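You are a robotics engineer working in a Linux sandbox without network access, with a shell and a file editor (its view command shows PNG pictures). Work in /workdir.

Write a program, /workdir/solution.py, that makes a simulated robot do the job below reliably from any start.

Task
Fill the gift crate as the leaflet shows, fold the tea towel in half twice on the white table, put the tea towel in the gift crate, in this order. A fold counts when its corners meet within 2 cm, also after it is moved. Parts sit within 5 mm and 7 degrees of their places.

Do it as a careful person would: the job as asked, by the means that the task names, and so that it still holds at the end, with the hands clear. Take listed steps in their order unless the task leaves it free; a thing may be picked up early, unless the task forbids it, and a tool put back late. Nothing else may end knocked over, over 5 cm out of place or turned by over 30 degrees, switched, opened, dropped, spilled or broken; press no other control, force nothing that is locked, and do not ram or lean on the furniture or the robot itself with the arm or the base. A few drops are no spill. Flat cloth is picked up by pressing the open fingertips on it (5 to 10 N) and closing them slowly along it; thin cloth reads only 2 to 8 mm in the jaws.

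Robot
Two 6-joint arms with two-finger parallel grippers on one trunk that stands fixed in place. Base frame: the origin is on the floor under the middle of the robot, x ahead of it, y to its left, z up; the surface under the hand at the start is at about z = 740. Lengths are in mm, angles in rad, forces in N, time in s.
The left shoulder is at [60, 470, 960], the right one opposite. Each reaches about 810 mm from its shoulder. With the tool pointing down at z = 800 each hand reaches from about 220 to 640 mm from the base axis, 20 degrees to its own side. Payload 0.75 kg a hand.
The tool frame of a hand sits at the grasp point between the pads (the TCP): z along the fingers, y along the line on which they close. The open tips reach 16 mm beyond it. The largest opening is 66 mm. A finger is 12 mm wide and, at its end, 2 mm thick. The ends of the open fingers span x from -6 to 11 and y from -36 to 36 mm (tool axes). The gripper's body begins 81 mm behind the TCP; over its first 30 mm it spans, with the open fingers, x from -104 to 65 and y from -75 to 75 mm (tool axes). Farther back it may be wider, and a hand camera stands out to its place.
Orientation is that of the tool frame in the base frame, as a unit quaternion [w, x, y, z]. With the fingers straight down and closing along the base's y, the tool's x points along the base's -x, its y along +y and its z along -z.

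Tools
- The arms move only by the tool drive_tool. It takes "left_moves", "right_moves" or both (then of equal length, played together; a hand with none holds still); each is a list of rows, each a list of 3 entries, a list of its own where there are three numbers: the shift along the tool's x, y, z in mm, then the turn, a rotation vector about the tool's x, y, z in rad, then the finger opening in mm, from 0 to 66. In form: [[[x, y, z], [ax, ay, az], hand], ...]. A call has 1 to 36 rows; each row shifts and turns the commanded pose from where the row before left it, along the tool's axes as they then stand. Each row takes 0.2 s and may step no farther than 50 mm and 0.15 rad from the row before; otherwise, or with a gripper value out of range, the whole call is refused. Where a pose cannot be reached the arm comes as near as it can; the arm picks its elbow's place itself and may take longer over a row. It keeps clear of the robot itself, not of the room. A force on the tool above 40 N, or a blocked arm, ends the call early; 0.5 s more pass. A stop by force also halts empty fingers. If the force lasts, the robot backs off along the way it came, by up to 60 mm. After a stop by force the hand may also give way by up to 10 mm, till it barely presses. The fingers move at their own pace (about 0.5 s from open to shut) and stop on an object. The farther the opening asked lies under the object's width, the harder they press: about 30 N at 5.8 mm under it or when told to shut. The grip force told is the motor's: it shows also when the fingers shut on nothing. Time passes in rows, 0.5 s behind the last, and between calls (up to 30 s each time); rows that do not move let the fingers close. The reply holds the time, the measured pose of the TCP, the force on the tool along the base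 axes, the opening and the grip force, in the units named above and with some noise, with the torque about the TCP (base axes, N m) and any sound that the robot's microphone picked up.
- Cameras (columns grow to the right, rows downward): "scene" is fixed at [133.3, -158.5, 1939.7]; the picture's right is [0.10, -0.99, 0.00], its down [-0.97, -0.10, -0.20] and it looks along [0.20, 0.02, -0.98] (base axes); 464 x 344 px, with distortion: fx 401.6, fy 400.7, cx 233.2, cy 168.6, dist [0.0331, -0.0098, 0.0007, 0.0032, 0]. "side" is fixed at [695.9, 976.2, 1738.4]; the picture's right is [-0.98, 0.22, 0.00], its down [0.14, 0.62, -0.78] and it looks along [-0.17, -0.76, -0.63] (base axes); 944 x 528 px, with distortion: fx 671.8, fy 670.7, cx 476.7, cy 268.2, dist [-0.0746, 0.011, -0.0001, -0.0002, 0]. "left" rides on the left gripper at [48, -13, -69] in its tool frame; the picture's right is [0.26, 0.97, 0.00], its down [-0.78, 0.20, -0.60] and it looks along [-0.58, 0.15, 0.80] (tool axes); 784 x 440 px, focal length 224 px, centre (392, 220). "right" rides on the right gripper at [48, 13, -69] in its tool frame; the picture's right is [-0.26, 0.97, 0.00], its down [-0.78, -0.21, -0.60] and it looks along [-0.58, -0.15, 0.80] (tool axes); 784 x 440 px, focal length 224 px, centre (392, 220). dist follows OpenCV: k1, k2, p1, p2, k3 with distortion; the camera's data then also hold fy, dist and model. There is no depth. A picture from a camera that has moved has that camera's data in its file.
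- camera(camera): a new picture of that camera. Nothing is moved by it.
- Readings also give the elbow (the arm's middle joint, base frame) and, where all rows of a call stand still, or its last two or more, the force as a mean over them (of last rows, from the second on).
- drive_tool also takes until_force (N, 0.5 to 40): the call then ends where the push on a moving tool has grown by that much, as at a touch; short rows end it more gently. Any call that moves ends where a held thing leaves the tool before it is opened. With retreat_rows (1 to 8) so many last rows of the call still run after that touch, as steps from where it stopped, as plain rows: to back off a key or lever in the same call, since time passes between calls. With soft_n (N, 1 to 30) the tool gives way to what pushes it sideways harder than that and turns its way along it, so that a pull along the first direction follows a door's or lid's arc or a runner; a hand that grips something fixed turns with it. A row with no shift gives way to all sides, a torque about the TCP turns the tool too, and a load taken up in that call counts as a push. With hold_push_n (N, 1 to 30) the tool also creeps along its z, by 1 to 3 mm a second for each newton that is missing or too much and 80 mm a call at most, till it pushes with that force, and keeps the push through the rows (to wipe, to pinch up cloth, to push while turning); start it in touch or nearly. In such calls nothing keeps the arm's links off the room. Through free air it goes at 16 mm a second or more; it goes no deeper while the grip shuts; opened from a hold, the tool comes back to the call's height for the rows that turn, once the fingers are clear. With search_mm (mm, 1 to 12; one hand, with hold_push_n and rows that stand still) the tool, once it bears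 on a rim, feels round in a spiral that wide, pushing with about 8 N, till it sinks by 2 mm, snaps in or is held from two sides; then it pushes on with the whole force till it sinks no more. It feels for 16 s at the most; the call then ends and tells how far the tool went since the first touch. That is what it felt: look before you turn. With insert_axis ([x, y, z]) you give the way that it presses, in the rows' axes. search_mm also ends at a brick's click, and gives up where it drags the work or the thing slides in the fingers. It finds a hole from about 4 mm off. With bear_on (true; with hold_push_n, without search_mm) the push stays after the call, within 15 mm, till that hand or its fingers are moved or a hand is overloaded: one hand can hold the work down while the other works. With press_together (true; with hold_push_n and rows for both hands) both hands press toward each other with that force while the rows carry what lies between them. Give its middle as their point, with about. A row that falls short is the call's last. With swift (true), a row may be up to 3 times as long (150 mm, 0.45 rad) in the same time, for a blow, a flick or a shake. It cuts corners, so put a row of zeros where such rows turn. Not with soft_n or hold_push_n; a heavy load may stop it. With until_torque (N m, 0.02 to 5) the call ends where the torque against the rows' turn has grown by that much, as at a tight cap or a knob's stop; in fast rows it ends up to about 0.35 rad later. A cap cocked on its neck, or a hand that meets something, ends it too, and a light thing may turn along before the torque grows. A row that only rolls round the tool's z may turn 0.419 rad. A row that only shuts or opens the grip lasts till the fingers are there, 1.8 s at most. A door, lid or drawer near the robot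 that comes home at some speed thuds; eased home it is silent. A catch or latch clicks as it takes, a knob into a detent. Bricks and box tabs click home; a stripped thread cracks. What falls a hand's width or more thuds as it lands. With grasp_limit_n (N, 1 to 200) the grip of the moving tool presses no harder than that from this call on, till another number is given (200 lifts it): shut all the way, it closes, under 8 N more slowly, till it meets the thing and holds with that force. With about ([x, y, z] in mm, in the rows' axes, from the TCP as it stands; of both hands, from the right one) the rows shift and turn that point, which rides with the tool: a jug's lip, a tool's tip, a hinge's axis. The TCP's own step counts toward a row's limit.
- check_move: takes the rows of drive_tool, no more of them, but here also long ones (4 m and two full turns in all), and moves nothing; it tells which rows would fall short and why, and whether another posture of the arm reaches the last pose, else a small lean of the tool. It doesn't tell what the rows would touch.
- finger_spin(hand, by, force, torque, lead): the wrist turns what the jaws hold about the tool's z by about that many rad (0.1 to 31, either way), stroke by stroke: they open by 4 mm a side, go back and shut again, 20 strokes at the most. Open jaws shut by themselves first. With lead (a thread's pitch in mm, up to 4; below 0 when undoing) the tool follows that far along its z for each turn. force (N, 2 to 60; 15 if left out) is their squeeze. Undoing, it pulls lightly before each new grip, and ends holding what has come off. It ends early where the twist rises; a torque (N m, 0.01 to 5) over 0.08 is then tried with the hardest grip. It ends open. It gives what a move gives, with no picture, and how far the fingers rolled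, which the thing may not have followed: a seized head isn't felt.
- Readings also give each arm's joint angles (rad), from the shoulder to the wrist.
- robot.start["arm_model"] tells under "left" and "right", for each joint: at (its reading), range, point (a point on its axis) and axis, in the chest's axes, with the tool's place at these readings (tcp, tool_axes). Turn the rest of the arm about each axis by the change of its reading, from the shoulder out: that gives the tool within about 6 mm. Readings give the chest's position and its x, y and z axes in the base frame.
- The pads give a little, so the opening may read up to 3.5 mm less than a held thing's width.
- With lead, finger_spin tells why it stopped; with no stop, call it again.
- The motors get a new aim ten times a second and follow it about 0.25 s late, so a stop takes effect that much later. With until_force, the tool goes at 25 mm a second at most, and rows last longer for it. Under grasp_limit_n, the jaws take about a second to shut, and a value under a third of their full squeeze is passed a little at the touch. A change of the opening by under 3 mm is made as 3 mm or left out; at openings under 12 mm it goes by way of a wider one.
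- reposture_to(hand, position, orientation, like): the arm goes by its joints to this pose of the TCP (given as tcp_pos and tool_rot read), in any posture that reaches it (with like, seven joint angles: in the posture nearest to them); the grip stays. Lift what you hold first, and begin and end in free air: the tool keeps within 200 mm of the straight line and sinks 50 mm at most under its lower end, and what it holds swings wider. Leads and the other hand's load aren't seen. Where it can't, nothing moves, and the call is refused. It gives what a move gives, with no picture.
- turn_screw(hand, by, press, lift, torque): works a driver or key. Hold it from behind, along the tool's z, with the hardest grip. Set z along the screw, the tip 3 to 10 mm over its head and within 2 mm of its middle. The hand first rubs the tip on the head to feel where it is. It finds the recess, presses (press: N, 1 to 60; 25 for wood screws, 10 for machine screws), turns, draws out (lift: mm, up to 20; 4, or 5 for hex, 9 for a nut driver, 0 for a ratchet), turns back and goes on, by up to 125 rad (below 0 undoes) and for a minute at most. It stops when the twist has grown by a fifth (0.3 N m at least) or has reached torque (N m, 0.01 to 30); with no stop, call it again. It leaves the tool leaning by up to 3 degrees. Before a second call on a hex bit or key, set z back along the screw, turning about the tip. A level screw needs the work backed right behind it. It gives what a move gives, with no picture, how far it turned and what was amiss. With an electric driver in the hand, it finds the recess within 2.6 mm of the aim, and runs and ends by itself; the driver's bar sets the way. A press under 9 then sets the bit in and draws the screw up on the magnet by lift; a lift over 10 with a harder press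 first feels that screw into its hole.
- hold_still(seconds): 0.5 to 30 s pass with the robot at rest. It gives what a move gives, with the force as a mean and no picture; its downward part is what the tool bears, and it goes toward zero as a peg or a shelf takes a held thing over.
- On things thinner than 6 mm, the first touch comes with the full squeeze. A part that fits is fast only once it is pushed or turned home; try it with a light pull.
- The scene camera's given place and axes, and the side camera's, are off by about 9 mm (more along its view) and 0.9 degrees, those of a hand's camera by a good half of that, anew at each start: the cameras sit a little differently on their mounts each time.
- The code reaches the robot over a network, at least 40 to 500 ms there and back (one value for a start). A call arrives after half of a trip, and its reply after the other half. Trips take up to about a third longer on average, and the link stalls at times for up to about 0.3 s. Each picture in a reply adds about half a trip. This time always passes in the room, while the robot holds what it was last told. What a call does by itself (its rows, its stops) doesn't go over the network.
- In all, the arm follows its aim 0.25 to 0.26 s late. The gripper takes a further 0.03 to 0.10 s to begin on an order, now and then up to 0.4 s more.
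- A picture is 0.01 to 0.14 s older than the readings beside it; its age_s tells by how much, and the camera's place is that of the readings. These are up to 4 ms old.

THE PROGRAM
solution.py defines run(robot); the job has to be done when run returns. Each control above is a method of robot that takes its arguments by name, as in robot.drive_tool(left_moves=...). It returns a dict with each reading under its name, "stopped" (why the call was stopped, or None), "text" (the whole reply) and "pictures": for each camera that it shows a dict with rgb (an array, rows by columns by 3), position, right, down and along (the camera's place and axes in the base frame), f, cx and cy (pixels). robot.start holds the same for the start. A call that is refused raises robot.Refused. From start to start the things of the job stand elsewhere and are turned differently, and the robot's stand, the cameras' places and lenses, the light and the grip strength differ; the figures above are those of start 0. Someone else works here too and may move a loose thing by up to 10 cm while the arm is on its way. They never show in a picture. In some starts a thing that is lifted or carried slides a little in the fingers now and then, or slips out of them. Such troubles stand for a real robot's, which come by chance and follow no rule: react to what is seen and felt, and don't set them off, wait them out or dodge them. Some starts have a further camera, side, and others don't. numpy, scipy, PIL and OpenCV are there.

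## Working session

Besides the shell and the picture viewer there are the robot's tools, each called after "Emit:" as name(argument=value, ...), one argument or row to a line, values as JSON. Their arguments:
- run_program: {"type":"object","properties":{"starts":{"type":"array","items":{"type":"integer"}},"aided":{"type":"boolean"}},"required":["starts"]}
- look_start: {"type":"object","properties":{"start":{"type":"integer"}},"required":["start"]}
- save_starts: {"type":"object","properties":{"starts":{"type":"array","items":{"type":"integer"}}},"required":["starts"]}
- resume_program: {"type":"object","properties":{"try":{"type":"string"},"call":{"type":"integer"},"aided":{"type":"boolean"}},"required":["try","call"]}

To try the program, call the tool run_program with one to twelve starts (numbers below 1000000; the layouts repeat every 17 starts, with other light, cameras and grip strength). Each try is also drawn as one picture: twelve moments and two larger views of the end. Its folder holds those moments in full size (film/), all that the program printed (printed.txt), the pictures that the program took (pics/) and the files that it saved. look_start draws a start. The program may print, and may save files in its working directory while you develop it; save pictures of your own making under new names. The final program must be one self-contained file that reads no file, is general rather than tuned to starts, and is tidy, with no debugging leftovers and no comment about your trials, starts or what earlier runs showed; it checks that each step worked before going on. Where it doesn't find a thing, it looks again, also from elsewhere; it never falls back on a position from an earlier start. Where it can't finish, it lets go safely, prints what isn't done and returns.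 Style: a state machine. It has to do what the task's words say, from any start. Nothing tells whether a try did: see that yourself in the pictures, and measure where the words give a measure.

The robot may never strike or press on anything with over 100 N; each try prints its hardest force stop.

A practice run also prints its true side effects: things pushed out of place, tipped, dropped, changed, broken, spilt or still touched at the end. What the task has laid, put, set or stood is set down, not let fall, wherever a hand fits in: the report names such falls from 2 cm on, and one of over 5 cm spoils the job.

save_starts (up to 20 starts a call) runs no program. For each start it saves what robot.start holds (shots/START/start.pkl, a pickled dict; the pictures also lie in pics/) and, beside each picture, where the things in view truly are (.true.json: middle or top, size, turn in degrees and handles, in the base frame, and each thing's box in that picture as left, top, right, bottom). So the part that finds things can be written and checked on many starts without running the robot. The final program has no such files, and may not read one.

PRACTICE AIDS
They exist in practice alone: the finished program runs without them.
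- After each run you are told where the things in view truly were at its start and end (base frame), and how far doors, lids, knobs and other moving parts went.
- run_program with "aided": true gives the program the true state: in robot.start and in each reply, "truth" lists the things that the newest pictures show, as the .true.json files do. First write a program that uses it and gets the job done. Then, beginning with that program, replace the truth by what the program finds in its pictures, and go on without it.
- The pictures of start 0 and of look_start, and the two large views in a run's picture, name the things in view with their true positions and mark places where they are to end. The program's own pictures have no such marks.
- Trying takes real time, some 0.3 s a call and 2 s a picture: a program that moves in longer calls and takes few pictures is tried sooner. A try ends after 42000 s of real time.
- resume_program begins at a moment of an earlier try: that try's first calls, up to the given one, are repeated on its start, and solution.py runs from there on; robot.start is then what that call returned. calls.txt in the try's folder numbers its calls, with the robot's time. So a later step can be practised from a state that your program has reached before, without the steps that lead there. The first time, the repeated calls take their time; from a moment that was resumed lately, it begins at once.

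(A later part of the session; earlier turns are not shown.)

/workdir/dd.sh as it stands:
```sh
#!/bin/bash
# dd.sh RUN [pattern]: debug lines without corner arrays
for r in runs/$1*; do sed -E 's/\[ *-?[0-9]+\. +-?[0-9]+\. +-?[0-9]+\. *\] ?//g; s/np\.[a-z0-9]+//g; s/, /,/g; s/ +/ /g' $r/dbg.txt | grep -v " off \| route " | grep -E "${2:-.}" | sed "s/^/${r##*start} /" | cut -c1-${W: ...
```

```bash
cd /workdir; sed -n 1,330p src/h_fill.py
```

```text
# --------------------------------------------------------------------------
# Filling the crate. Each step returns the state that follows it.
# --------------------------------------------------------------------------

State = enum.Enum("State", """
    SURVEY NEXT_PART FIND_PART PICK CARRY HAND_OVER SET_ASIDE PLACE CHECK_PART INSPECT_PART TURN_SPOON RESCUE_PART FILLED
    MAKE_ROOM LIFT_TOWEL TAKE_DIAGONAL TAKE_EDGE SPREAD TAKE_END FIRST_FOLD CHECK_FIRST TURN_TOWEL PEEL_CORNERS
    CLAMP_CORNERS SECOND_FOLD CHECK_SECOND TAKE_FOLDED STOW CHECK_STOWED RESCUE_TOWEL RETURN_CRATE DONE""")
HOPS = [(0, 0), (1, 0), (1, 180), (1, 65), (1, -115), (1, -65), (1, 115), (1.8, 0), (1.8, 180)]  # steps, degrees


class Packer:
    def __init__(self, bench):
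        self.bench = bench
        self.left, self.right = bench.arms
        self.part = None

    def survey(self):
        """Find all the things, and calibrate the arms and the scene camera on them."""
        bench = self.bench
        for arm in bench.arms:
            bench.align(arm)
        bench.park()
        above = bench.look()
        finders = {DIVIDER_IN_BLOCK: find_divider, FULL_HOLDER: find_holder}
        finders.update({jar: functools.partial(find_jar, jar) for jar in JARS.values()})
        for model, find in finders.items():
            fit = find(above, *WORK_AREA)
            bench.mark(model, *((above, fit) if fit else bench.search(find)))
        leaflet = find_leaflet(above, *WORK_AREA)
        if leaflet is not None:
            bench.mark(LEAFLET, above, leaflet)
        self.note_places(above)
        bench.locate_crate()
        bench.move(bench.aside(self.right))
        view, fit = bench.acquire(self.left, DIVIDER_IN_BLOCK, find_divider, 300)
        bench.sighted(view, bench.marks[DIVIDER_IN_BLOCK], fit)
        bench.recognise(view, FULL_HOLDER, 7, 0.03)
        bench.observe(bench.peek(self.left, fit.pose[:3, 3], 260, 0.9, 0.5), DIVIDER_IN_BLOCK)
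        for yaw, lean in ((-1.6, 0.3), (-0.9, 0.0)):
            bench.go(self.left, pose((400, 80, 930), downward(yaw, lean)))
            bench.observe(bench.look(self.left), CRATE)
        if leaflet is None:  # the shelf may hide it from above
            with contextlib.suppress(Trouble):
                bench.mark(LEAFLET, *bench.search(find_leaflet))
        self.note_places(above)
        return State.NEXT_PART

    def note_places(self, above):
        bench = self.bench
        above.T = above.placed(bench.scene.error)
        bench.edges = table_edges(above)
        block, holder = bench.marks[DIVIDER_IN_BLOCK].pose, bench.marks[FULL_HOLDER].pose
        bench.fixtures.update({HOLDER: holder, BLOCK: block})
        if LEAFLET in bench.marks:
            bench.fixtures[LEAFLET] = bench.marks[LEAFLET].pose
        for part in bench.parts:
            if part.model is DIVIDER:
                part.pose = block @ IN_BLOCK
            else:
                part.pose = holder @ IN_HOLDER[part.name] if part.name in IN_HOLDER else bench.marks[part.model].pose
        heap = bench.towel_points(above, cell=7, z=TABLE + 20) - 20 * UP
        bench.heap = [(Solid(np.vstack([heap, (heap + heap.mean(0)) / 2 + 55 * UP])), pose())] if len(heap) else []
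        dbg('places', *[err(p, p.pose)[:2] for p in bench.parts], vec(*bench.edges), bench.fixtures.get(LEAFLET, pose())[:2, 3], heap.mean(0))  # DEV

    def next_part(self):
        part = self.part = next((part for part in self.bench.parts if not part.checked), None)
        if part is None:
            return State.FILLED
        return State.INSPECT_PART if part.packed else State.FIND_PART if part.pose is None else State.PICK

    def find_part(self):
        """Look for a part that is not where it was: in its stand, which may have been moved, or anywhere else."""
        bench, part, tried, found = self.bench, self.part, [], []
        bench.forget(part)
        for view, lead in ((view, lead) for view, area in bench.views(part.last) for lead in self.leads(part, view, *area)):
            if not any(lead.model is other.model and lead.model.alike(lead.pose, other.pose) for other in tried):
                tried.append(lead)
                found.append(self.confirm(part, view, lead))
                if found[-1][0] < 0.42:
                    break
        doubt, fit = cheapest(found)
        if doubt > 0.6:
            raise Trouble("it is nowhere to be seen")
        if fit.model is DIVIDER_IN_BLOCK:
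            bench.fixtures[BLOCK] = standing(fit.pose)
            part.pose = bench.fixtures[BLOCK] @ IN_BLOCK
        elif HOLDER in fit.model.members:
            bench.fixtures[HOLDER] = standing(fit.pose)
            for utensil in bench.parts[bench.parts.index(part):]:
                if utensil is part or utensil.pose is not None and utensil.pose[2, 2] > 0.9:
                    utensil.pose = bench.fixtures[HOLDER] @ IN_HOLDER[utensil.name]
        else:
            part.pose = bench.resting(part.model, fit.pose)
        part.finds.append(part.pose)
        dbg('found', part.name, doubt, err(part, part.pose))  # DEV
        return State.PICK

    def leads(self, part, view, low, high):
        """The fits within reach of what looks like the part in a view: upright, in a stand or not, and lying."""
        bench, jar = self.bench, part.model in JARS.values()
        view = bench.masked(view, models=[LEAFLET, *JARS.values()] + [CRATE] * (not jar))
        if jar:
            finders = [functools.partial(find_jar, part.model)]
        elif part.model is DIVIDER:
            finders = [find_divider, functools.partial(find_divider, model=DIVIDER)]
        else:
            finders = [functools.partial(find_holder, model=FULL_HOLDER if part.model is SPOON else DIPPER_IN_HOLDER)]
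        for find in finders + [functools.partial(find_lying, part.model)]:
            fit = find(view, low, high)
            dbg('  lead', view.arm and view.arm.side, fit.merit, fit.pose[:3, 3].round(), fit.pose[:3, 2]) if fit else 0  # DEV
            if fit is not None and min(norm((fit.pose[:3, 3] - arm.shoulder)[:2]) for arm in bench.arms) < 760:
                yield fit

    def confirm(self, part, view, lead):
        """Follow up a lead with two close looks. Gives the doubt that is left, from 0 to 1, and the fit."""
        bench, model = self.bench, lead.model
        middle = apply(lead.pose, model.middle)
        arm, rise = bench.nearest(middle), (view.eye - middle) / (view.eye - middle)[2]
        bench.move(bench.aside(bench.other(arm)))
        views = [bench.masked(bench.peek(arm, middle, 230, yaw)) for yaw in (-0.5, 0.5)]
        options = []
        for height in (0, 18, 36) if model is part.model else (0,):  # it may lie on something
            fit = Belief(shifted(lead.pose, height * rise), (7, 7, 4), (0.05, 0.05, 0.08), pose(middle + height * rise))
            for close in views + views[:1]:
                fit = model.refit(close, fit, bench.crate)
            T = fit.pose @ (pose() if model is part.model else IN_HOLDER.get(part.name, IN_BLOCK))
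            merits = [part.model.refit(close, Belief(T, 1.5, 0.015), bench.crate).merit for close in views]
            failures = sum(part.model.alike(T, earlier) for earlier in part.finds)
            options.append((1 - np.mean(merits) + 0.08 * failures + height / 400, fit))
            dbg('  confirm', height, vec(*merits), failures, apply(T, part.model.middle), T[:3, 2], err(part, T))  # DEV
        return cheapest(options)

    def get_clear(self, part):
        """Let go of all but a part that is still properly held, and rise."""
        bench = self.bench
        if part.arm is not None and not part.grip.fits(part.arm.width) and 1.2 < part.arm.width < part.grip.width:
            self.put_away(part)
        if part.arm is not None and not part.grip.fits(part.arm.width):
            part.last, part.arm = part.arm.pose @ part.in_hand, None
        elif part.arm is None and (part.packed or part.pose is not None):
            part.last, part.pose = bench.place_of(part) if part.packed else part.pose, None
        part.packed = part.checked = False
        for arm in sorted(bench.arms, key=lambda arm: arm is part.arm):
            if arm is not part.arm:
                bench.squeeze(arm, max(arm.opening, arm.width + 10))
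            bench.withdraw(arm, 45 * (UP if arm is part.arm else -arm.goal[:3, 2]))

    def rescue_part(self):
        """After a mishap: see where the crate stands, and go on with the part if it is still held."""
        bench, part = self.bench, self.part
        missed = part.arm is None and part.pose is not None and not part.packed
        self.get_clear(part)
        bench.follow_crate()
        if part.arm is None:
            at_home = norm(gap(part.last, bench.crate @ part.home)[:2]) < 10 and part.last[2, 2] > 0.9
            return State.INSPECT_PART if at_home and not missed else State.FIND_PART
        bench.check_load(part)
        return State.CARRY

    def ways(self, arm, part, T, placing=False):
        return accesses(arm, part, T, self.bench.obstacles(part), self.bench.heap, placing)

    def placings(self, part):
        return self.ways(self.right, part, self.bench.crate @ part.home, True)

    def best_pick(self, part, T, placings):
        """(cost, arm, grip, turned pose) for the best way to get a part from T into the crate without setting it down."""
        direct = cheapest((pick[0] + placing[0], self.right, *pick[1:]) for pick in self.ways(self.right, part, T)
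                          for placing in placings if pick[1] is placing[1])
        if direct[1] is not None or part.model in JARS.values():
            return direct
        cost, pick = handover(part, self.left, self.ways(self.left, part, T), self.right, placings)[:2]
        return direct if pick is None else (cost, self.left, *pick[1:])

    def sight(self, arm, part, belief, models):
        """What is known of the part's pose after a look with the hand's camera, to which some models are fitted in turn."""
        view, fit = self.bench.look(arm, alone=True), belief
        for model in models:
            fit = model.refit(view, fit)
        dbg('  sight', part.name, fit.count, fit.merit, g6(fit.x), 'err', err(part, fit.pose))  # DEV
        if fit.merit < (0.4 if isinstance(belief, Belief) and part.arm is None else 0.2):
            raise Trouble("it is not where it was")
        return fit

    def close_in(self, arm, part, grip, T, shift, turn):
        """Guide the hand onto a part that is expected at T, and shut it. Gives the part's pose in the hand."""
        bench, holder = self.bench, self.bench.fixtures[HOLDER]
        belief, models = Belief(T, shift, turn, pose(apply(T, part.model.middle))), [part.model]
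        if part.name in IN_HOLDER and part.model.alike(T, holder @ IN_HOLDER[part.name]):
            models.insert(0, joined((HOLDER, inv(T) @ holder), (part.model, pose())))  # this shows better how far away it is
        grip.cost += 1  # unless it works, another grip comes first next time
        oblique = side_look(arm, T @ grip.tool, bench.surroundings(arm)) if grip.width < 30 else None
        if oblique is not None:
            bench.go(arm, oblique, OPEN)
            with contextlib.suppress(Trouble):
                belief = self.sight(arm, part, belief, models)
        bench.go(arm, backed(belief.pose @ grip.tool, 65), OPEN)
        belief = self.sight(arm, part, belief, models)
        bench.move(Path(arm).open(grip.wide).line(backed(belief.pose @ grip.tool, 28), 25))
        bench.settle(arm, tries=1)
        T = self.sight(arm, part, belief, models).pose
        bench.move(Path(arm).line(backed(T @ grip.tool, 24)).line(T @ grip.tool, 12))
        if grip.scrapes:
            bench.move(Path(arm).correct(height=False).by(np.clip(gap(arm.goal, arm.pose)[2], -2, 3) * UP + 0.5 * UP))
        else:
            bench.settle(arm, within=2.0, tries=1)
        bench.squeeze(arm, 0)
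        dbg('  closed', arm.width, g6(gap(T @ grip.tool, arm.pose)))  # DEV
        if not grip.fits(arm.width) or arm.width < 0.6 * grip.width:
            raise Trouble("the fingers missed it")
        grip.cost -= 1
        held = inv(arm.pose) @ T
        return shifted(held, -EY * apply(held @ grip.tool, TIP)[1])

    def take(self, part, arm, grip, T):
        bench = self.bench
        dbg('pick', part.name, arm.side, gs(grip))  # DEV
        bench.make_way(bench.other(arm), T, 450)
        part.in_hand = self.close_in(arm, part, grip, T, vec(7, 7, 2), vec(0.015, 0.015, 0.02))
        part.arm, part.grip, part.pose = arm, grip, None
        bench.forget(part)
        bench.move(Path(arm).by(8 * UP).line(reachable(arm, arm.goal, 48 * UP), 14))
        bench.check_load(part)

    def pick(self):
        part = self.part
        choice = self.best_pick(part, part.pose, self.placings(part))
        if choice[1] is None:
            choice = cheapest((cost, arm, grip, T) for arm in self.bench.arms
                              for cost, grip, T in self.ways(arm, part, part.pose))
        if choice[1] is None:
            raise Trouble("no hand can take it")
        self.take(part, *choice[1:])
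        return State.CARRY

    def carry(self):
        """Choose how the part gets from the hand that holds it to its place."""
        part, placings = self.part, self.placings(self.part)
        if part.arm is self.right and any(placing[1] is part.grip for placing in placings):
            return State.PLACE
        if part.arm is self.left and part.model not in JARS.values():
            return State.HAND_OVER
        return State.SET_ASIDE

    def hand_over(self):
        bench, part, giver, taker = self.bench, self.part, self.left, self.right
        plan = handover(part, giver, [(0, part.grip)], taker, self.placings(part))
        if plan[1] is None:
            return State.SET_ASIDE
        _, _, (_, grip, _), T, turn = plan
        dbg('hand over', gs(grip), plan[0], T[:3, 3], heading(T[:3, 0]), heading(turn[:3, 0]))  # DEV
        bench.make_way(taker, T, 250)
        bench.go(giver, T @ inv(part.in_hand))
        bench.check_load(part)
        held = self.close_in(taker, part, grip, giver.pose @ part.in_hand @ turn, 4.0, 0.025)
        bench.squeeze(giver, part.grip.wide)
        part.arm, part.grip, part.in_hand = taker, grip, held
        bench.move(Path(giver).line(backed(giver.goal, 50), 25))
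        return State.PLACE

    def free_places(self, part, wish):
        """Poses in which the held part can be set on the table: standing ones first, and those nearest to a wish."""
        bench = self.bench
        room = bench.free_space(bench.things(part) + bench.heap)
        spots, space = FLOOR[::8, ::8].reshape(-1, 3), room[::8, ::8].ravel()
        cost = np.linalg.norm(spots - wish, axis=1) + 300 * ramp(space, 75, 30) + 1e4 * (space < 26)
        attitudes = [ROUND[:1]] * (part.model in JARS.values()) + [[turn @ part.model.lying for turn in ROUND[::3]]]
        for attitude in attitudes:
            for spot, turn in itertools.product(spots[np.argsort(cost)[:70]], attitude):
                if at_floor(room, spot + apply(turn, part.model.points)).min() > 5:
                    T = access(part.arm, part, pose(spot) @ turn, part.grip, part.grip.wide, bench.obstacles())[1]
                    if T is not None:
                        yield T

    def put_down(self, part, T):
        bench, arm = self.bench, part.arm
        seat = T @ inv(part.in_hand)
        bench.go(arm, shifted(seat, 40 * UP))
        bench.move(Path(arm).line(shifted(seat, 8 * UP), 15))
        bench.settle(arm, tries=1)
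        bench.move(Path(arm).line(shifted(seat, -2.5 * UP), 3))
        self.let_go(part, T, part.grip.wide)

    def let_go(self, part, T, opening):
        bench, arm = self.bench, part.arm
        bench.squeeze(arm, opening)
        part.arm, part.pose = None, T
        away = [reachable(arm, backed(arm.goal, distance), rise * UP) for rise, distance in ((0, 25), (12, 50), (20, 70))]
        path = Path(arm).line(away[0], 12)
        for T, opening in zip(away[1:], (opening, OPEN)):
            if arm.strain(T) < math.inf:
                path.open(opening).line(T)
        bench.move(path)

    def set_aside(self):
        """Put the part where it can be taken with a better grip, or by the other hand."""
        bench, part, placings = self.bench, self.part, self.placings(self.part)
        for T in self.free_places(part, vec(420, -20, TABLE)):
            if self.best_pick(part, T, placings)[1] is not None:
                dbg('set aside', T[:3, 3])  # DEV
                self.put_down(part, T)
                return State.PICK
        raise Trouble("there is no room to set it down")

    def put_away(self, part):
        """Set a held part on the nearest free place."""
        for T in itertools.islice(self.free_places(part, at_height(part.arm.pose[:3, 3], TABLE)), 1):
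            self.put_down(part, T)

    def watch(self, part):
        """Measure the held part against the crate; a thin one from the side as well, which shows best how it leans."""
        bench = self.bench
        views = [bench.look_at_crate(arm) for arm in bench.arms[part.model in JARS.values():]]
        bench.check_load(part, *(views[::-1] if part.name in IN_HOLDER else views))

    def vantage(self, point, tool):
        """A pose from which the left hand's camera sees a point under the right hand at `tool`.

        That is best from the hand's side, past all that stands there, and not along a wall of the crate.
        """
        obstacles = self.bench.obstacles() + [(hand(OPEN), shifted(tool, z * UP)) for z in (0, -50)]
        screens = [(solid, inv(T)) for solid, T in self.bench.things() + [(hand(8), shifted(tool, -20 * UP))]]

        def hidden(spot, eye):
            line = spot + np.arange(10, 220, 6)[:, None] * unit(eye - spot)
            return ramp(min(solid.distance(apply(T, line), 6) for solid, T in screens), 6, 0)
```

```bash
cd /workdir; sed -n 330,570p src/h_fill.py
```

```text
        def cost(T):
            eye = (T @ self.left.seat)[:3, 3]
            sight = at_height(point - eye, 0)
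            askew = abs(wrap(heading(sight) - heading(self.bench.crate[:3, 0]), math.pi / 2))
            return (20 * ramp(clearance(hand(OPEN), T, obstacles, 40), 40, 20) + self.left.strain(T) / 2 + norm(sight) / 100
                    + 3 * abs(unit(sight) @ toward(tool_yaw(tool))) + 2.5 * ramp(askew, 0.3, 0.08)
                    + 2 * sum(hidden(point + z * UP, eye) for z in (-5, 20)))
        return min((gaze(self.left, point, distance, yaw, lean) for distance in range(200, 460, 40)
                    for yaw in (0, -0.4, 0.4, -0.8, 0.8) for lean in (0.85, 0.6)), key=cost)

    def thread(self, arm, part, T, end):
        """Start the divider into its slots, first at one `end` and then at the other. Tells whether both are in.

        It leans, so that an edge leads, and is swept across each slot as it comes down.
        """
        def held(along, across, depths, roll):
            span = 2 * DIVIDER.high[0] * end
            R = rot((0, np.subtract(*depths) / span, np.subtract(*across) / span)) @ rot(roll * EX)
            return T @ pose((along * end, np.mean(across), part.entry - np.mean(depths)), R) @ inv(part.in_hand)

        def awkwardness(side):
            tool = held(0, (0, 0), (0, 0), -side * 12 * DEG)
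            return arm.strain(tool) + 5 * ramp(clearance(hand(6), tool, [(hand(OPEN), self.left.pose)]), 30, 10)
        side = min((1, -1), key=awkwardness)
        path = Path(arm)
        for rows, along, across, depths, roll in (
                (4, -2.5, (-4.2, -4), (-5, -22), 12), (4, -2.5, (-4.2, -4), (4.5, -16), 12),
                (11, -2.5, (3.8, -4), (10.5, -14), 12), (5, 4, (2, -4.2), (10, -8), 11),
                (5, 4, (2, -4.2), (10, 5), 11), (11, 4, (1, 4.2), (10, 11.5), 11), (4, 1.5, (0, 0), (12, 12), 0)):
            path.line(held(along, side * vec(*across), depths, -side * roll * DEG), rows=rows)
        self.bench.move(path)
        self.bench.move(Path(arm).by(min(gap(arm.pose, arm.goal)[2], 0) * UP, 2))
        self.watch(part)
        off = gap(np.eye(4), inv(T) @ arm.pose @ part.in_hand)
        dbg('  thread', end, g6(off), g6(gap(arm.goal, arm.pose)), arm.force, seat_err(part))  # DEV
        return abs(off[4]) < 2.3 * DEG and off[2] + DIVIDER.high[0] * abs(off[4]) < part.entry - 4

    def plant(self, arm, part, home):
        """Start a utensil into its socket. Where its foot meets the rim, lift it off, look again and try next to that place."""
        bench = self.bench
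        for steps, angle in HOPS[:1] + HOPS:
            hop = 1.7 * steps * toward(tool_yaw(arm.goal) + angle * DEG)
            self.line_up(arm, part, home, (6, 3), hop)
            bench.move(Path(arm).line(shifted(self.over_seat(part, home, -9), hop), 2))
            dbg('  plant', steps, angle, g6(gap(self.over_seat(part, home, 0), arm.pose)), arm.force, seat_err(part))  # DEV
            if gap(self.over_seat(part, home, 0), arm.pose)[2] < -5:
                self.watch(part)
                dbg('  foot', gap(bench.crate @ home, arm.pose @ part.in_hand)[:3])  # DEV
                if norm(gap(bench.crate @ home, arm.pose @ part.in_hand)[:2]) < 6.5:
                    return
            bench.move(Path(arm).by(17 * UP, 5))
        raise Trouble("it does not go in")

    def sink(self, arm, part, T):
        """Lower the part to T. Where it meets an edge, lift it off and try next to that place."""
        for steps, angle in HOPS:
            seat = shifted(T, 2.7 * steps * toward(tool_yaw(arm.goal) + angle * DEG)) @ inv(part.in_hand)
            height, stalls = gap(seat, arm.pose)[2], 0
            if steps:
                self.bench.move(Path(arm).line(shifted(arm.goal, (arm.pose - arm.goal)[2, 3] * UP + 4 * UP), 4)
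                                .line(shifted(seat, (height + 4) * UP), 3))
                self.bench.settle(arm, within=0.8, tries=1)
            while height > 1.0 and stalls < 2:
                press = 5 if height > part.entry - 7 else 14
                path = Path(arm).correct(0 if stalls else 0.8, height=False)
                self.bench.move(path.line(shifted(seat, max(height - press, -2.5) * UP), press / 3))
                before, height = height, gap(seat, arm.pose)[2]
                dbg('  sink', steps, angle, g6(gap(seat, arm.pose)), arm.force)  # DEV
                stalls = stalls + 1 if height > before - 2 else 0
            if height < 8:
                return
        raise Trouble("it does not go in")

    def centre(self, arm, part, home):
        """Nudge a jar that stands in its bay to the middle of it."""
        bench = self.bench
        for _ in range(2):
            self.watch(part)
            off = at_height(gap(arm.pose @ part.in_hand, bench.crate @ home)[:3], 0)
            dbg('  centre', off, seat_err(part))  # DEV
            if norm(off) < 1.8:
                return
            bench.move(Path(arm).by(5 * UP, 3).by(off, 2).wait(1).by(-5 * UP, 2.5))

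    def over_seat(self, part, home, height):
        """The hand's pose when the held part is at some height over the entry to its `home` in the crate."""
        return shifted(self.bench.crate @ home, (part.entry + height) * UP) @ inv(part.in_hand)

    def line_up(self, arm, part, home, heights, aside=0 * UP):
        """Come down over the part's place by some heights, with a look before each."""
        for height in heights:
            self.watch(part)
            self.bench.move(Path(arm).line(shifted(self.over_seat(part, home, height), aside), 10))
            self.bench.settle(arm, within=0.75)

    def slot(self, arm, part, home):
        """Start the divider into its slots, trying with either end first."""
        for end in (1, -1, -1, 1):
            self.line_up(arm, part, home, (14, 12))
            if self.thread(arm, part, self.bench.crate @ home, end):
                return
            self.bench.withdraw(arm, 32 * UP, 8)
        raise Trouble("one end has missed its slot")

    def place(self):
        bench, part, arm = self.bench, self.part, self.right
        cost, turned = access(arm, part, bench.crate @ part.home, part.grip, part.grip.ajar, bench.obstacles())
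        if turned is None:
            return State.SET_ASIDE
        home = inv(bench.crate) @ turned
        dbg('place', part.name, cost)  # DEV
        above = self.over_seat(part, home, 25)
        bench.go(arm, above)
        if part.model in JARS.values():
            self.line_up(arm, part, home, (6, 3))
            self.sink(arm, part, bench.crate @ home)
            self.centre(arm, part, home)
        else:
            bench.go(self.left, self.vantage(turned[:3, 3] + 45 * UP, above), OPEN)
            (self.slot if part.model is DIVIDER else self.plant)(arm, part, home)
            self.sink(arm, part, bench.crate @ home)
        part.packed = True
        self.let_go(part, bench.crate @ home, part.grip.ajar)
        return State.CHECK_PART

    def sighting(self, part, views):
        """The doubt, from 0 to 1, and the part's pose, as these views show it in its place, or a utensil beside its socket."""
        bench, options = self.bench, []
        home, views = bench.crate @ part.home, [bench.masked(view, part) for view in views]
        for miss in [0 * UP] + [13 * toward(math.pi * (k + 0.5) / 3) for k in range(6)] * (part.name in IN_HOLDER):
            T = home @ pose(miss, rot(np.cross(miss, UP) / 130))
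            fit, merits = Belief(T, 2 if miss.any() else (3, 3, 3), part.wobble, T @ pose(part.model.middle)), []
            for view in views:
                fit = part.model.refit(view, fit, bench.crate)
                merits += [fit.merit] * fit.count
                if not miss.any(): dbg('verify', part.name, view.arm.side, fit.count, fit.merit, g6(self.misfit(part, fit.pose)), 'true', seat_err(part))  # DEV
            options.append((1 - sum(merits) / max(len(merits), 22) + 0.09 * miss.any(), fit.pose))
        if len(options) > 1: dbg('  beside', vec(*[o[0] for o in options]))  # DEV
        return cheapest(options)

    def misfit(self, part, T):
        """How the part's middle at T is shifted and turned from its place."""
        middle = pose(part.model.middle)
        return gap(np.eye(4), inv(self.bench.crate @ part.home @ middle) @ T @ middle)

    def seated(self, part, T):
        off = self.misfit(part, T)
        slack = min(3.8 + 0.6 * part.retries, 5) if part.model in JARS.values() else 6
        return norm(off[:2]) < slack and abs(off[2]) < 5 and norm(off[3:5]) < 6 * DEG

    def check_part(self):
        """See from where the hands are whether the part sits in its place."""
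        bench, part = self.bench, self.part
        jar = part.model in JARS.values()
        views = [bench.look_at_crate(arm) for arm in bench.arms[jar:]]
        if not jar:
            bench.move(bench.aside(self.left))
        doubt, T = self.sighting(part, views)
        part.checked = doubt < 0.4 and self.seated(part, T)
        return State.NEXT_PART

    def inspect_part(self):
        """Look at a packed part from above. Unless it sits in its place, it is taken up again."""
        bench, part, arm, views, sightings = self.bench, self.part, self.right, [], []
        part.packed = True
        bench.make_way(self.left, bench.crate @ part.home, 450)
        for yaw, lean in ((-0.7, 0.4), (0.7, 0.4), (0, 0.1), (-0.35, 0.65)):
            bench.go(arm, gaze(arm, (bench.crate @ part.home)[:3, 3], 230 + part.model.high[2], yaw, lean), OPEN)
            views.append(bench.look_at_crate(arm))
            if len(views) > 1:
                sightings.append(self.sighting(part, views[-3:]))
                part.checked = sightings[-1][0] < 0.52 and self.seated(part, sightings[-1][1])
                if part.checked:
                    return State.NEXT_PART
        part.last = part.pose = bench.resting(part.model, cheapest(sightings)[1])
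        part.packed, part.retries = False, part.retries + 1
        dbg('NOT SEATED')  # DEV
        if part.retries > 3:
            raise Trouble("it does not sit in its place")
        return State.PICK

    def turn_spoon(self):
        """Shut the fingers on the spoon's bowl once, in case it has turned in its socket."""
        bench, arm = self.bench, self.right
        spoon = self.part = next(part for part in bench.parts if part.model is SPOON)
        _, T, grip = cheapest((*access(arm, spoon, bench.place_of(spoon), grip, 20, bench.obstacles(spoon)), grip)
                              for grip in spoon.grips if grip.width < 5)
        dbg('turn spoon', T is not None, seat_err(spoon))  # DEV
        if T is not None:
            tool = inv(bench.crate) @ T @ grip.tool
            bench.go(arm, backed(bench.crate @ tool, 65), OPEN)
            bench.look_at_crate(arm)
            bench.move(Path(arm).open(20).line(backed(bench.crate @ tool, 28), 25))
            bench.settle(arm, tries=1)
            path = Path(arm).line(bench.crate @ tool, 10).open(0).wait(1).open(14).wait(2)
            bench.move(path.line(backed(path.end, 25), 12))
            bench.look(arm); dbg('turned spoon', seat_err(spoon))  # DEV
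        return State.NEXT_PART

    def wall_grip(self, way):
        """The best grip on a wall, in the crate's frame, to slide the crate by `way`."""
        bench, arm, options = self.bench, self.right, []
        for turn, yaw, lean in itertools.product(QUARTERS, (90, -90), (0, 15, 30)):
            point = apply(turn, (Crate.INNER + 4, 0, 30)) + 20 * abs(turn[0, 0]) * EY
            tool = turn @ Grip(apply(inv(turn), point), yaw, lean, 8).tool
            T, lead = bench.crate @ tool, (bench.crate @ turn)[:3, 0] @ unit(way)
            if clearance(hand(26), T, bench.obstacles()) > 3:
                options.append((arm.strain(T) + arm.strain(shifted(T, way)) - 9 * abs(lead) - lead, tool))
        return cheapest(options)[1]

    def slide_crate(self, place):
        """Take the crate by a wall and slide it to a place. What it holds has to be checked again after that."""
        bench, arm = self.bench, self.right
        for _ in range(4):
            bench.follow_crate()
            way = place - bench.crate[:3, 3]
            dbg('slide', way, heading(bench.crate[:3, 0]) / DEG, LOG.truth.get('gift crate', {}).get('centre'))  # DEV
            if norm(way) < 18:
                return
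            tool = self.wall_grip(way)
            if tool is None:
                break
            bench.go(arm, backed(bench.crate @ tool, 70), OPEN)
            bench.look_at_crate(arm)
            bench.move(Path(arm).open(30).line(backed(bench.crate @ tool, 28), 25))
            bench.settle(arm, tries=1)
            bench.move(Path(arm).line(bench.crate @ tool, 12).open(0).wait(1))
            held = arm.pose
            for part in bench.parts:
                part.checked = False
            try:
                if 3 < arm.width < 12:
                    bench.move(Path(arm).by(way + 4 * unit(way) + 2 * UP, 2).by(-2 * UP, 2))  # slowly, or the jars wander
            finally:
                bench.marks[CRATE] = bench.survey.landmark(shifted(bench.crate, gap(held, arm.pose)[:3]))
                bench.move(Path(arm).open(30).wait(1).by(50 * UP, 15))
        raise Trouble("the crate does not slide")
```

```bash
cd /workdir; for s in 386 389; do W=190 ./dd.sh 061_start$s | awk '/CYCLE 1/{exit} 1' | grep -E "TROUBLE|STOP|NOT SEATED|GIVE|pick |place |thread|plant|foot|found|verify (div|spoon)|hand over|set aside|closed" | sed -E 's/\[\(.*//; s/; the commanded.*//' | head -75; echo; done
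```

```text
386 [47 68s] pick divider left /0/w6
386 [55 76s] closed 4.9 [ 0.3 -0.6 -1. -0.1 -0.2 -0.2]
386 [57 78s] hand over /45/w6 4.44 1.57 0.0
386 [69 94s] closed 4.9 [ 0. 1.2 0.6 0.5 -0.2 0.1]
386 [71 96s] place divider 3.54
386 [87 119s] thread 1 [-0.2 -4.7 21.1 -0.3 5.5 0.4] [ 3. 1.3 0.2 0. -0.3 -0. ] [ 0.7 -1.7 2.9] [-8.5 -3.4 22. 0. 6. ]
386 [102 139s] thread -1 [-2.1 -6.8 18.7 -1.2 6.5 0.8] [ 2.7 -0.7 0.6 -0. -0.4 -0.3] [ 0.1 -0.1 2.8] [-11.3 -6.6 21. 0. 7. ]
386 [118 160s] thread -1 [-1.1 -5.9 20.9 -0.6 6. -0.4] [ 5.2 -1.2 0.9 -0.1 -0.3 -0.3] [ 0.5 -0.6 0.5] [-17.4 -5.1 23. -1. 6. ]
386 [130 179s] STOP stopped in row 4 (right hand): the force on the tool passed its limit at 41 N (the readings are from after the stop)
386 [130 179s] TROUBLE PLACE stopped in row 4 (right hand): the force on the tool passed its limit at 41 N (the readings are from after the stop)
386 [139 189s] place divider 3.55
386 [154 219s] STOP stopped in row 3 (right hand): the force on the tool passed its limit at 50 N (the readings are from after the stop)
386 [154 219s] TROUBLE PLACE stopped in row 3 (right hand): the force on the tool passed its limit at 50 N (the readings are from after the stop)
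386 [163 229s] place divider 3.55
386 [175 256s] STOP stopped in row 3 (right hand): the force on the tool passed its limit at 51 N (the readings are from after the stop)
386 [175 256s] TROUBLE PLACE stopped in row 3 (right hand): the force on the tool passed its limit at 51 N (the readings are from after the stop)
386 [184 266s] place divider 3.55
386 [199 295s] STOP stopped in row 3 (right hand): the force on the tool passed its limit at 52 N (the readings are from after the stop)
386 [199 295s] TROUBLE PLACE stopped in row 3 (right hand): the force on the tool passed its limit at 52 N (the readings are from after the stop)
386 [208 306s] place divider 3.54
386 [221 333s] STOP stopped in row 3 (right hand): the force on the tool passed its limit at 50 N (the readings are from after the stop)
386 [221 333s] TROUBLE PLACE stopped in row 3 (right hand): the force on the tool passed its limit at 50 N (the readings are from after the stop)
386 [230 344s] place divider 3.54
386 [244 372s] STOP stopped in row 3 (right hand): the force on the tool passed its limit at 46 N (the readings are from after the stop)
386 [244 372s] TROUBLE PLACE stopped in row 3 (right hand): the force on the tool passed its limit at 46 N (the readings are from after the stop)
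386 [253 383s] place divider 3.54
386 [267 410s] STOP stopped in row 2 (right hand): the force on the tool passed its limit at 40 N (the readings are from after the stop)
386 [267 410s] TROUBLE PLACE stopped in row 2 (right hand): the force on the tool passed its limit at 40 N (the readings are from after the stop)
386 [276 420s] place divider 3.54
386 [290 449s] STOP stopped in row 3 (right hand): the force on the tool passed its limit at 46 N (the readings are from after the stop)
386 [290 449s] TROUBLE PLACE stopped in row 3 (right hand): the force on the tool passed its limit at 46 N (the readings are from after the stop)
386 [293 449s] GIVE UP in step PLACE stopped in row 3 (right hand): the force on the tool passed its limit at 46 N (the readings are from after the stop)
386 [293 449s] pick red jar right /25/w44
386 [301 460s] closed 43.8 [-1.3 2.4 -0.4 -0.1 0.1 0.4]
386 [303 462s] place red jar 4.01
386 [335 503s] pick purple jar right /25/w44
386 [343 513s] closed 43.9 [ 0.6 0.6 -0.2 0.1 -0. 0.2]
386 [345 515s] place purple jar 5.75
386 [367 541s] pick yellow jar right /15/w44
386 [375 552s] closed 43.2 [-1. 1.3 -0.6 0.2 0.1 -0. ]
386 [377 554s] place yellow jar 4.83
386 [398 582s] pick green jar right /35/w44
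386 [405 592s] closed 42.8 [ 1.3 1.3 1.7 -0.1 0.2 -0.5]
386 [407 593s] place green jar 5.16
386 [430 620s] pick spoon left /75/w7
386 [439 634s] closed 5.4 [-0.4 -1.8 -1.5 -0.1 -0.1 0.3]
386 [441 635s] hand over /25/w4 3.25 -2.36 3.14
386 [453 654s] closed 3.1 [ 1.5 1.1 -1.8 0.1 0.1 -0.1]
386 [455 656s] place spoon 0.68
386 [467 671s] plant 0 0 [-0.7 0.4 -8.3 -0.2 -0.1 -0. ] [1.4 1.2 2.5] [ 0.6 1.2 22.1 0. 2. ]
386 [469 671s] foot [ 1.09 1.93 19.14]
386 [476 683s] verify spoon left 13 0.96 [-0.1 0. -0.9 -1.2 -1.3 0.9] true [-0.4 1.2 0.1 -1. 0. ]
386 [476 683s] verify spoon right 41 0.55 [-0.7 -0.5 -1. -0.4 -1.4 1.3] true [-0.4 1.2 0.1 -1. 0. ]
386 [480 689s] verify spoon right 37 0.8 [ 0.1 0.4 -0.2 -0.1 -2.4 -0.7] true [-0.4 1.2 0.1 -1. 0. ]
386 [480 689s] verify spoon right 28 0.51 [ 0.1 1.3 -0.3 0.2 -2.7 0. ] true [-0.4 1.2 0.1 -1. 0. ]
386 [480 689s] pick dipper left /75/w7
386 [489 702s] closed 5.5 [ 0.3 -1.9 0.2 0.1 -0.4 -0.5]
386 [491 703s] hand over /15/w19 4.35 -2.09 3.14
386 [503 721s] closed 17.5 [-1.1 -0.8 -2.1 -0.5 0.3 0.3]
386 [505 723s] place dipper 0.93
386 [517 738s] plant 0 0 [ 0.8 0.3 -9.9 -0. -0.1 0.4] [0. 0.4 1.8] [ 2.6 1.4 19.5 76. 2. ]
386 [519 738s] foot [-1.35 0.42 17.69]
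386 [550 794s] verify divider right 4 0.0 [ 1. 1.6 -0.6 -0. 0.4 0.3] true [-45.8 -25.8 3. -7. 89. ]
386 [550 794s] verify divider right 27 0.34 [ 1.3 -0.5 0.4 -0. -0. -0.7] true [-45.8 -25.8 3. -7. 89. ]
386 [552 796s] verify divider right 7 0.59 [ 1.9 1. -0. -0. 0.2 0.3] true [-45.8 -25.8 3. -7. 89. ]
386 [552 796s] verify divider right 26 0.4 [ 4.2 -1.3 -1.9 0.1 0.3 -0.4] true [-45.8 -25.8 3. -7. 89. ]
386 [552 796s] verify divider right 30 0.33 [ 4.3 -0.6 -1. 0. 0.2 -0.3] true [-45.8 -25.8 3. -7. 89. ]
386 [554 798s] verify divider right 29 0.39 [ 7.6 -0.6 1.1 0.1 -0.3 -0.8] true [-45.8 -25.8 3. -7. 89. ]
386 [554 798s] verify divider right 30 0.32 [ 7.3 -1.6 -3.3 0.1 0.3 -0.6] true [-45.8 -25.8 3. -7. 89. ]
386 [554 798s] verify divider right 0 0.0 [ 7.3 -1.6 -3.3 0.1 0.3 -0.6] true [-45.8 -25.8 3. -7. 89. ]
386 [554 798s] NOT SEATED
386 [554 798s] TROUBLE PICK no hand can take it 
386 [557 798s] GIVE UP in step PICK no hand can take it
386 [564 809s] STOP right hand out of reach,approached as far as the arm can: row 5 (row 5: the arm would meet the robot's body; short by 10.0 mm and 0.192 rad)
386 [566 810s] NOT SEATED

389 [25 38s] pick divider left /20/w6
389 [33 48s] closed 4.9 [ 1.2 -1.3 -0.1 -0.3 -0.1 -0. ]
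389 [35 49s] hand over /25/w6 3.45 1.31 0.0
389 [46 68s] closed 4.9 [ 0.3 0.2 0.8 0.2 0. -0.2]
389 [48 70s] place divider 1.82
389 [63 93s] thread 1 [-0.3 0.6 21.8 0.1 0.5 0.1] [-0.6 0.6 -0. -0.1 0.2 -0. ] [ 4.2 5.8 -0.7] [-1.3 -0.7 21. 0. 2. ]
389 [70 105s] verify divider left 51 0.69 [ 0.1 -0.5 -1.4 -0.9 -0.3 -0.9] true [-0.2 0.1 0. 0. 0. ]
389 [70 105s] verify divider right 66 0.68 [-0.9 0.9 -1.1 -1. -0.7 0.2] true [-0.2 0.1 0. 0. 0. ]
389 [70 105s] pick red jar right /0/w44
389 [77 114s] closed 43.7 [ 0.2 0.9 0.4 -0. -0.1 0.1]
389 [79 115s] place red jar 2.44
389 [99 141s] pick purple jar left /35/w44
389 [107 155s] closed 43.7 [ 2. -0.2 0.1 0.1 0.1 -0.3]
389 [109 156s] set aside 
389 [115 167s] pick purple jar right /35/w44
389 [123 180s] closed 43.8 [ 0.2 1.1 -0.3 -0.2 -0.4 -0.1]
389 [125 182s] place purple jar 5.56
389 [148 212s] pick yellow jar right /35/w44
389 [155 222s] closed 42.8 [ 1.7 1.5 1.4 -0.1 -0.2 0.1]
389 [157 224s] place yellow jar 6.64
389 [180 252s] pick green jar right /35/w44
389 [185 258s] TROUBLE PICK it is not where it was 
389 [201 276s] found green jar 0.06 [-2.2 -1.5 0.5 0. 0. 0. ]
389 [201 276s] pick green jar right /25/w44
389 [208 285s] closed 43.8 [-3. 1.7 -2.2 -0. 0.3 0.3]
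389 [210 287s] place green jar 7.12
389 [230 312s] pick spoon left /75/w7
389 [238 326s] closed 5.8 [ 0.5 0.4 -1.9 0.5 -0.1 -0.1]
389 [240 327s] hand over /25/w4 2.52 -2.09 3.14
389 [252 348s] closed 3.1 [-0.5 0.2 1.2 0.1 0.3 0.1]
389 [254 350s] place spoon 0.44
389 [266 364s] plant 0 0 [ 0.2 2. -4.5 0.6 -0.7 0.1] [-2.4 -1.4 8. ] [ 0.5 0.5 27.1 0. 3. ]
389 [276 374s] plant 0 0 [ 0.9 2.3 -6.7 0.6 -0.4 0.1] [0.8 1.2 3.2] [ 3.8 1.9 24.1 0. 9. ]
389 [278 374s] foot [-0.56 4.08 24.07]
389 [314 426s] verify spoon left 37 0.4 [-8.3 2.1 -3.2 2.8 -4.7 -0.1] true [ 2.6 1.1 -14.9 -24. 53. ]
389 [314 426s] verify spoon right 32 0.49 [-8.6 3.3 -2.4 2.1 -4.6 -1.5] true [ 2.6 1.1 -14.9 -24. 53. ]
389 [318 431s] verify spoon right 28 0.65 [ -4.9 -11.2 -3.8 -5.5 -2. 0.4] true [ 2.6 1.1 -14.9 -24. 53. ]
389 [318 431s] verify spoon right 37 0.43 [ -7.5 -11.9 -9.7 -4.7 1.4 0.7] true [ 2.6 1.1 -14.9 -24. 53. ]
389 [320 433s] verify spoon right 27 0.59 [ 1.3 -8.5 2.4 0.8 0.4 0.7] true [ 2.6 1.1 -14.9 -24. 53. ]
389 [320 433s] verify spoon right 38 0.47 [ 2.4 -9.1 -7.1 3. 4.2 0. ] true [ 2.6 1.1 -14.9 -24. 53. ]
389 [320 433s] verify spoon right 27 0.45 [ 3. -11.4 -6. 3.9 5.3 -2.3] true [ 2.6 1.1 -14.9 -24. 53. ]
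389 [322 436s] verify spoon right 37 0.51 [ -2.8 -11.4 -9.4 5.4 5. -0.8] true [ 2.6 1.1 -14.9 -24. 53. ]
389 [322 436s] verify spoon right 22 0.57 [ -3.8 -13.3 -7.9 6.5 4.5 -1.8] true [ 2.6 1.1 -14.9 -24. 53. ]
389 [322 436s] verify spoon right 21 0.36 [ -3.4 -14.2 -7.3 6.4 4.5 -1.2] true [ 2.6 1.1 -14.9 -24. 53. ]
389 [322 436s] NOT SEATED
389 [322 436s] pick spoon right /25/w4
389 [332 448s] closed 0.0 [ 1.2 -0.5 -0.2 -0.2 0.2 -0.1]
389 [332 448s] TROUBLE PICK the fingers missed it 
389 [406 561s] found spoon 0.41 [ 98.9 -348.7 -39.4 -76. 90. 53. ]
389 [406 561s] pick spoon right /100/w7
389 [416 573s] closed 0.0 [ 0.6 -0.4 5.8 0. -0.3 0.3]
389 [416 573s] TROUBLE PICK the fingers missed it 
389 [460 630s] found spoon 0.41 [ 79.2 -348.8 -39.4 -76. 90. 53. ]
389 [460 630s] pick spoon right /75/w7
389 [470 642s] closed 0.0 [-1.9 0.1 4.8 -0.1 0.5 0. ]
389 [470 642s] TROUBLE PICK the fingers missed it 
389 [568 779s] found spoon 0.45 [ 304.1 -347.4 -39.4 -75.7 90. 53. ]
389 [568 779s] pick spoon right /80/w7
389 [578 791s] closed 0.0 [-0.9 -3.8 4.3 0.2 -0. 0.2]
389 [578 791s] TROUBLE PICK the fingers missed it 
389 [666 917s] found spoon 0.45 [ 102.3 -348.2 -39.4 -75.8 90. 53. ]
389 [666 917s] pick spoon right /80/w7
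389 [675 928s] closed 0.0 [ 3.7 -0.2 7.3 0.3 -0.7 0.8]
389 [675 928s] TROUBLE PICK the fingers missed it 
389 [719 986s] found spoon 0.39 [ 369.6 -347.7 -39.4 -76.1 90. 53. ]
389 [719 986s] pick spoon right /125/w7
389 [729 998s] closed 0.0 [-0.4 -2.2 6.3 -0.2 0.4 -0.1]
389 [729 998s] TROUBLE PICK the fingers missed it 
389 [822 1131s] found spoon 0.42 [ 134. -348.2 -39.4 -75.7 90. 53. ]
389 [822 1131s] pick spoon right /100/w7
389 [832 1143s] closed 0.0 [ 0.2 -0.1 7.3 -0.3 -0.4 0.7]
389 [832 1143s] TROUBLE PICK the fingers missed it 
389 [871 1194s] found spoon 0.4 [ -15.1 -349.1 -39.4 -75.9 90. 53. ]
389 [871 1194s] pick spoon right /75/w7
389 [879 1204s] STOP stopped in row 4 (right hand): the force on the tool passed its limit at 48 N (the readings are from after the stop)
```

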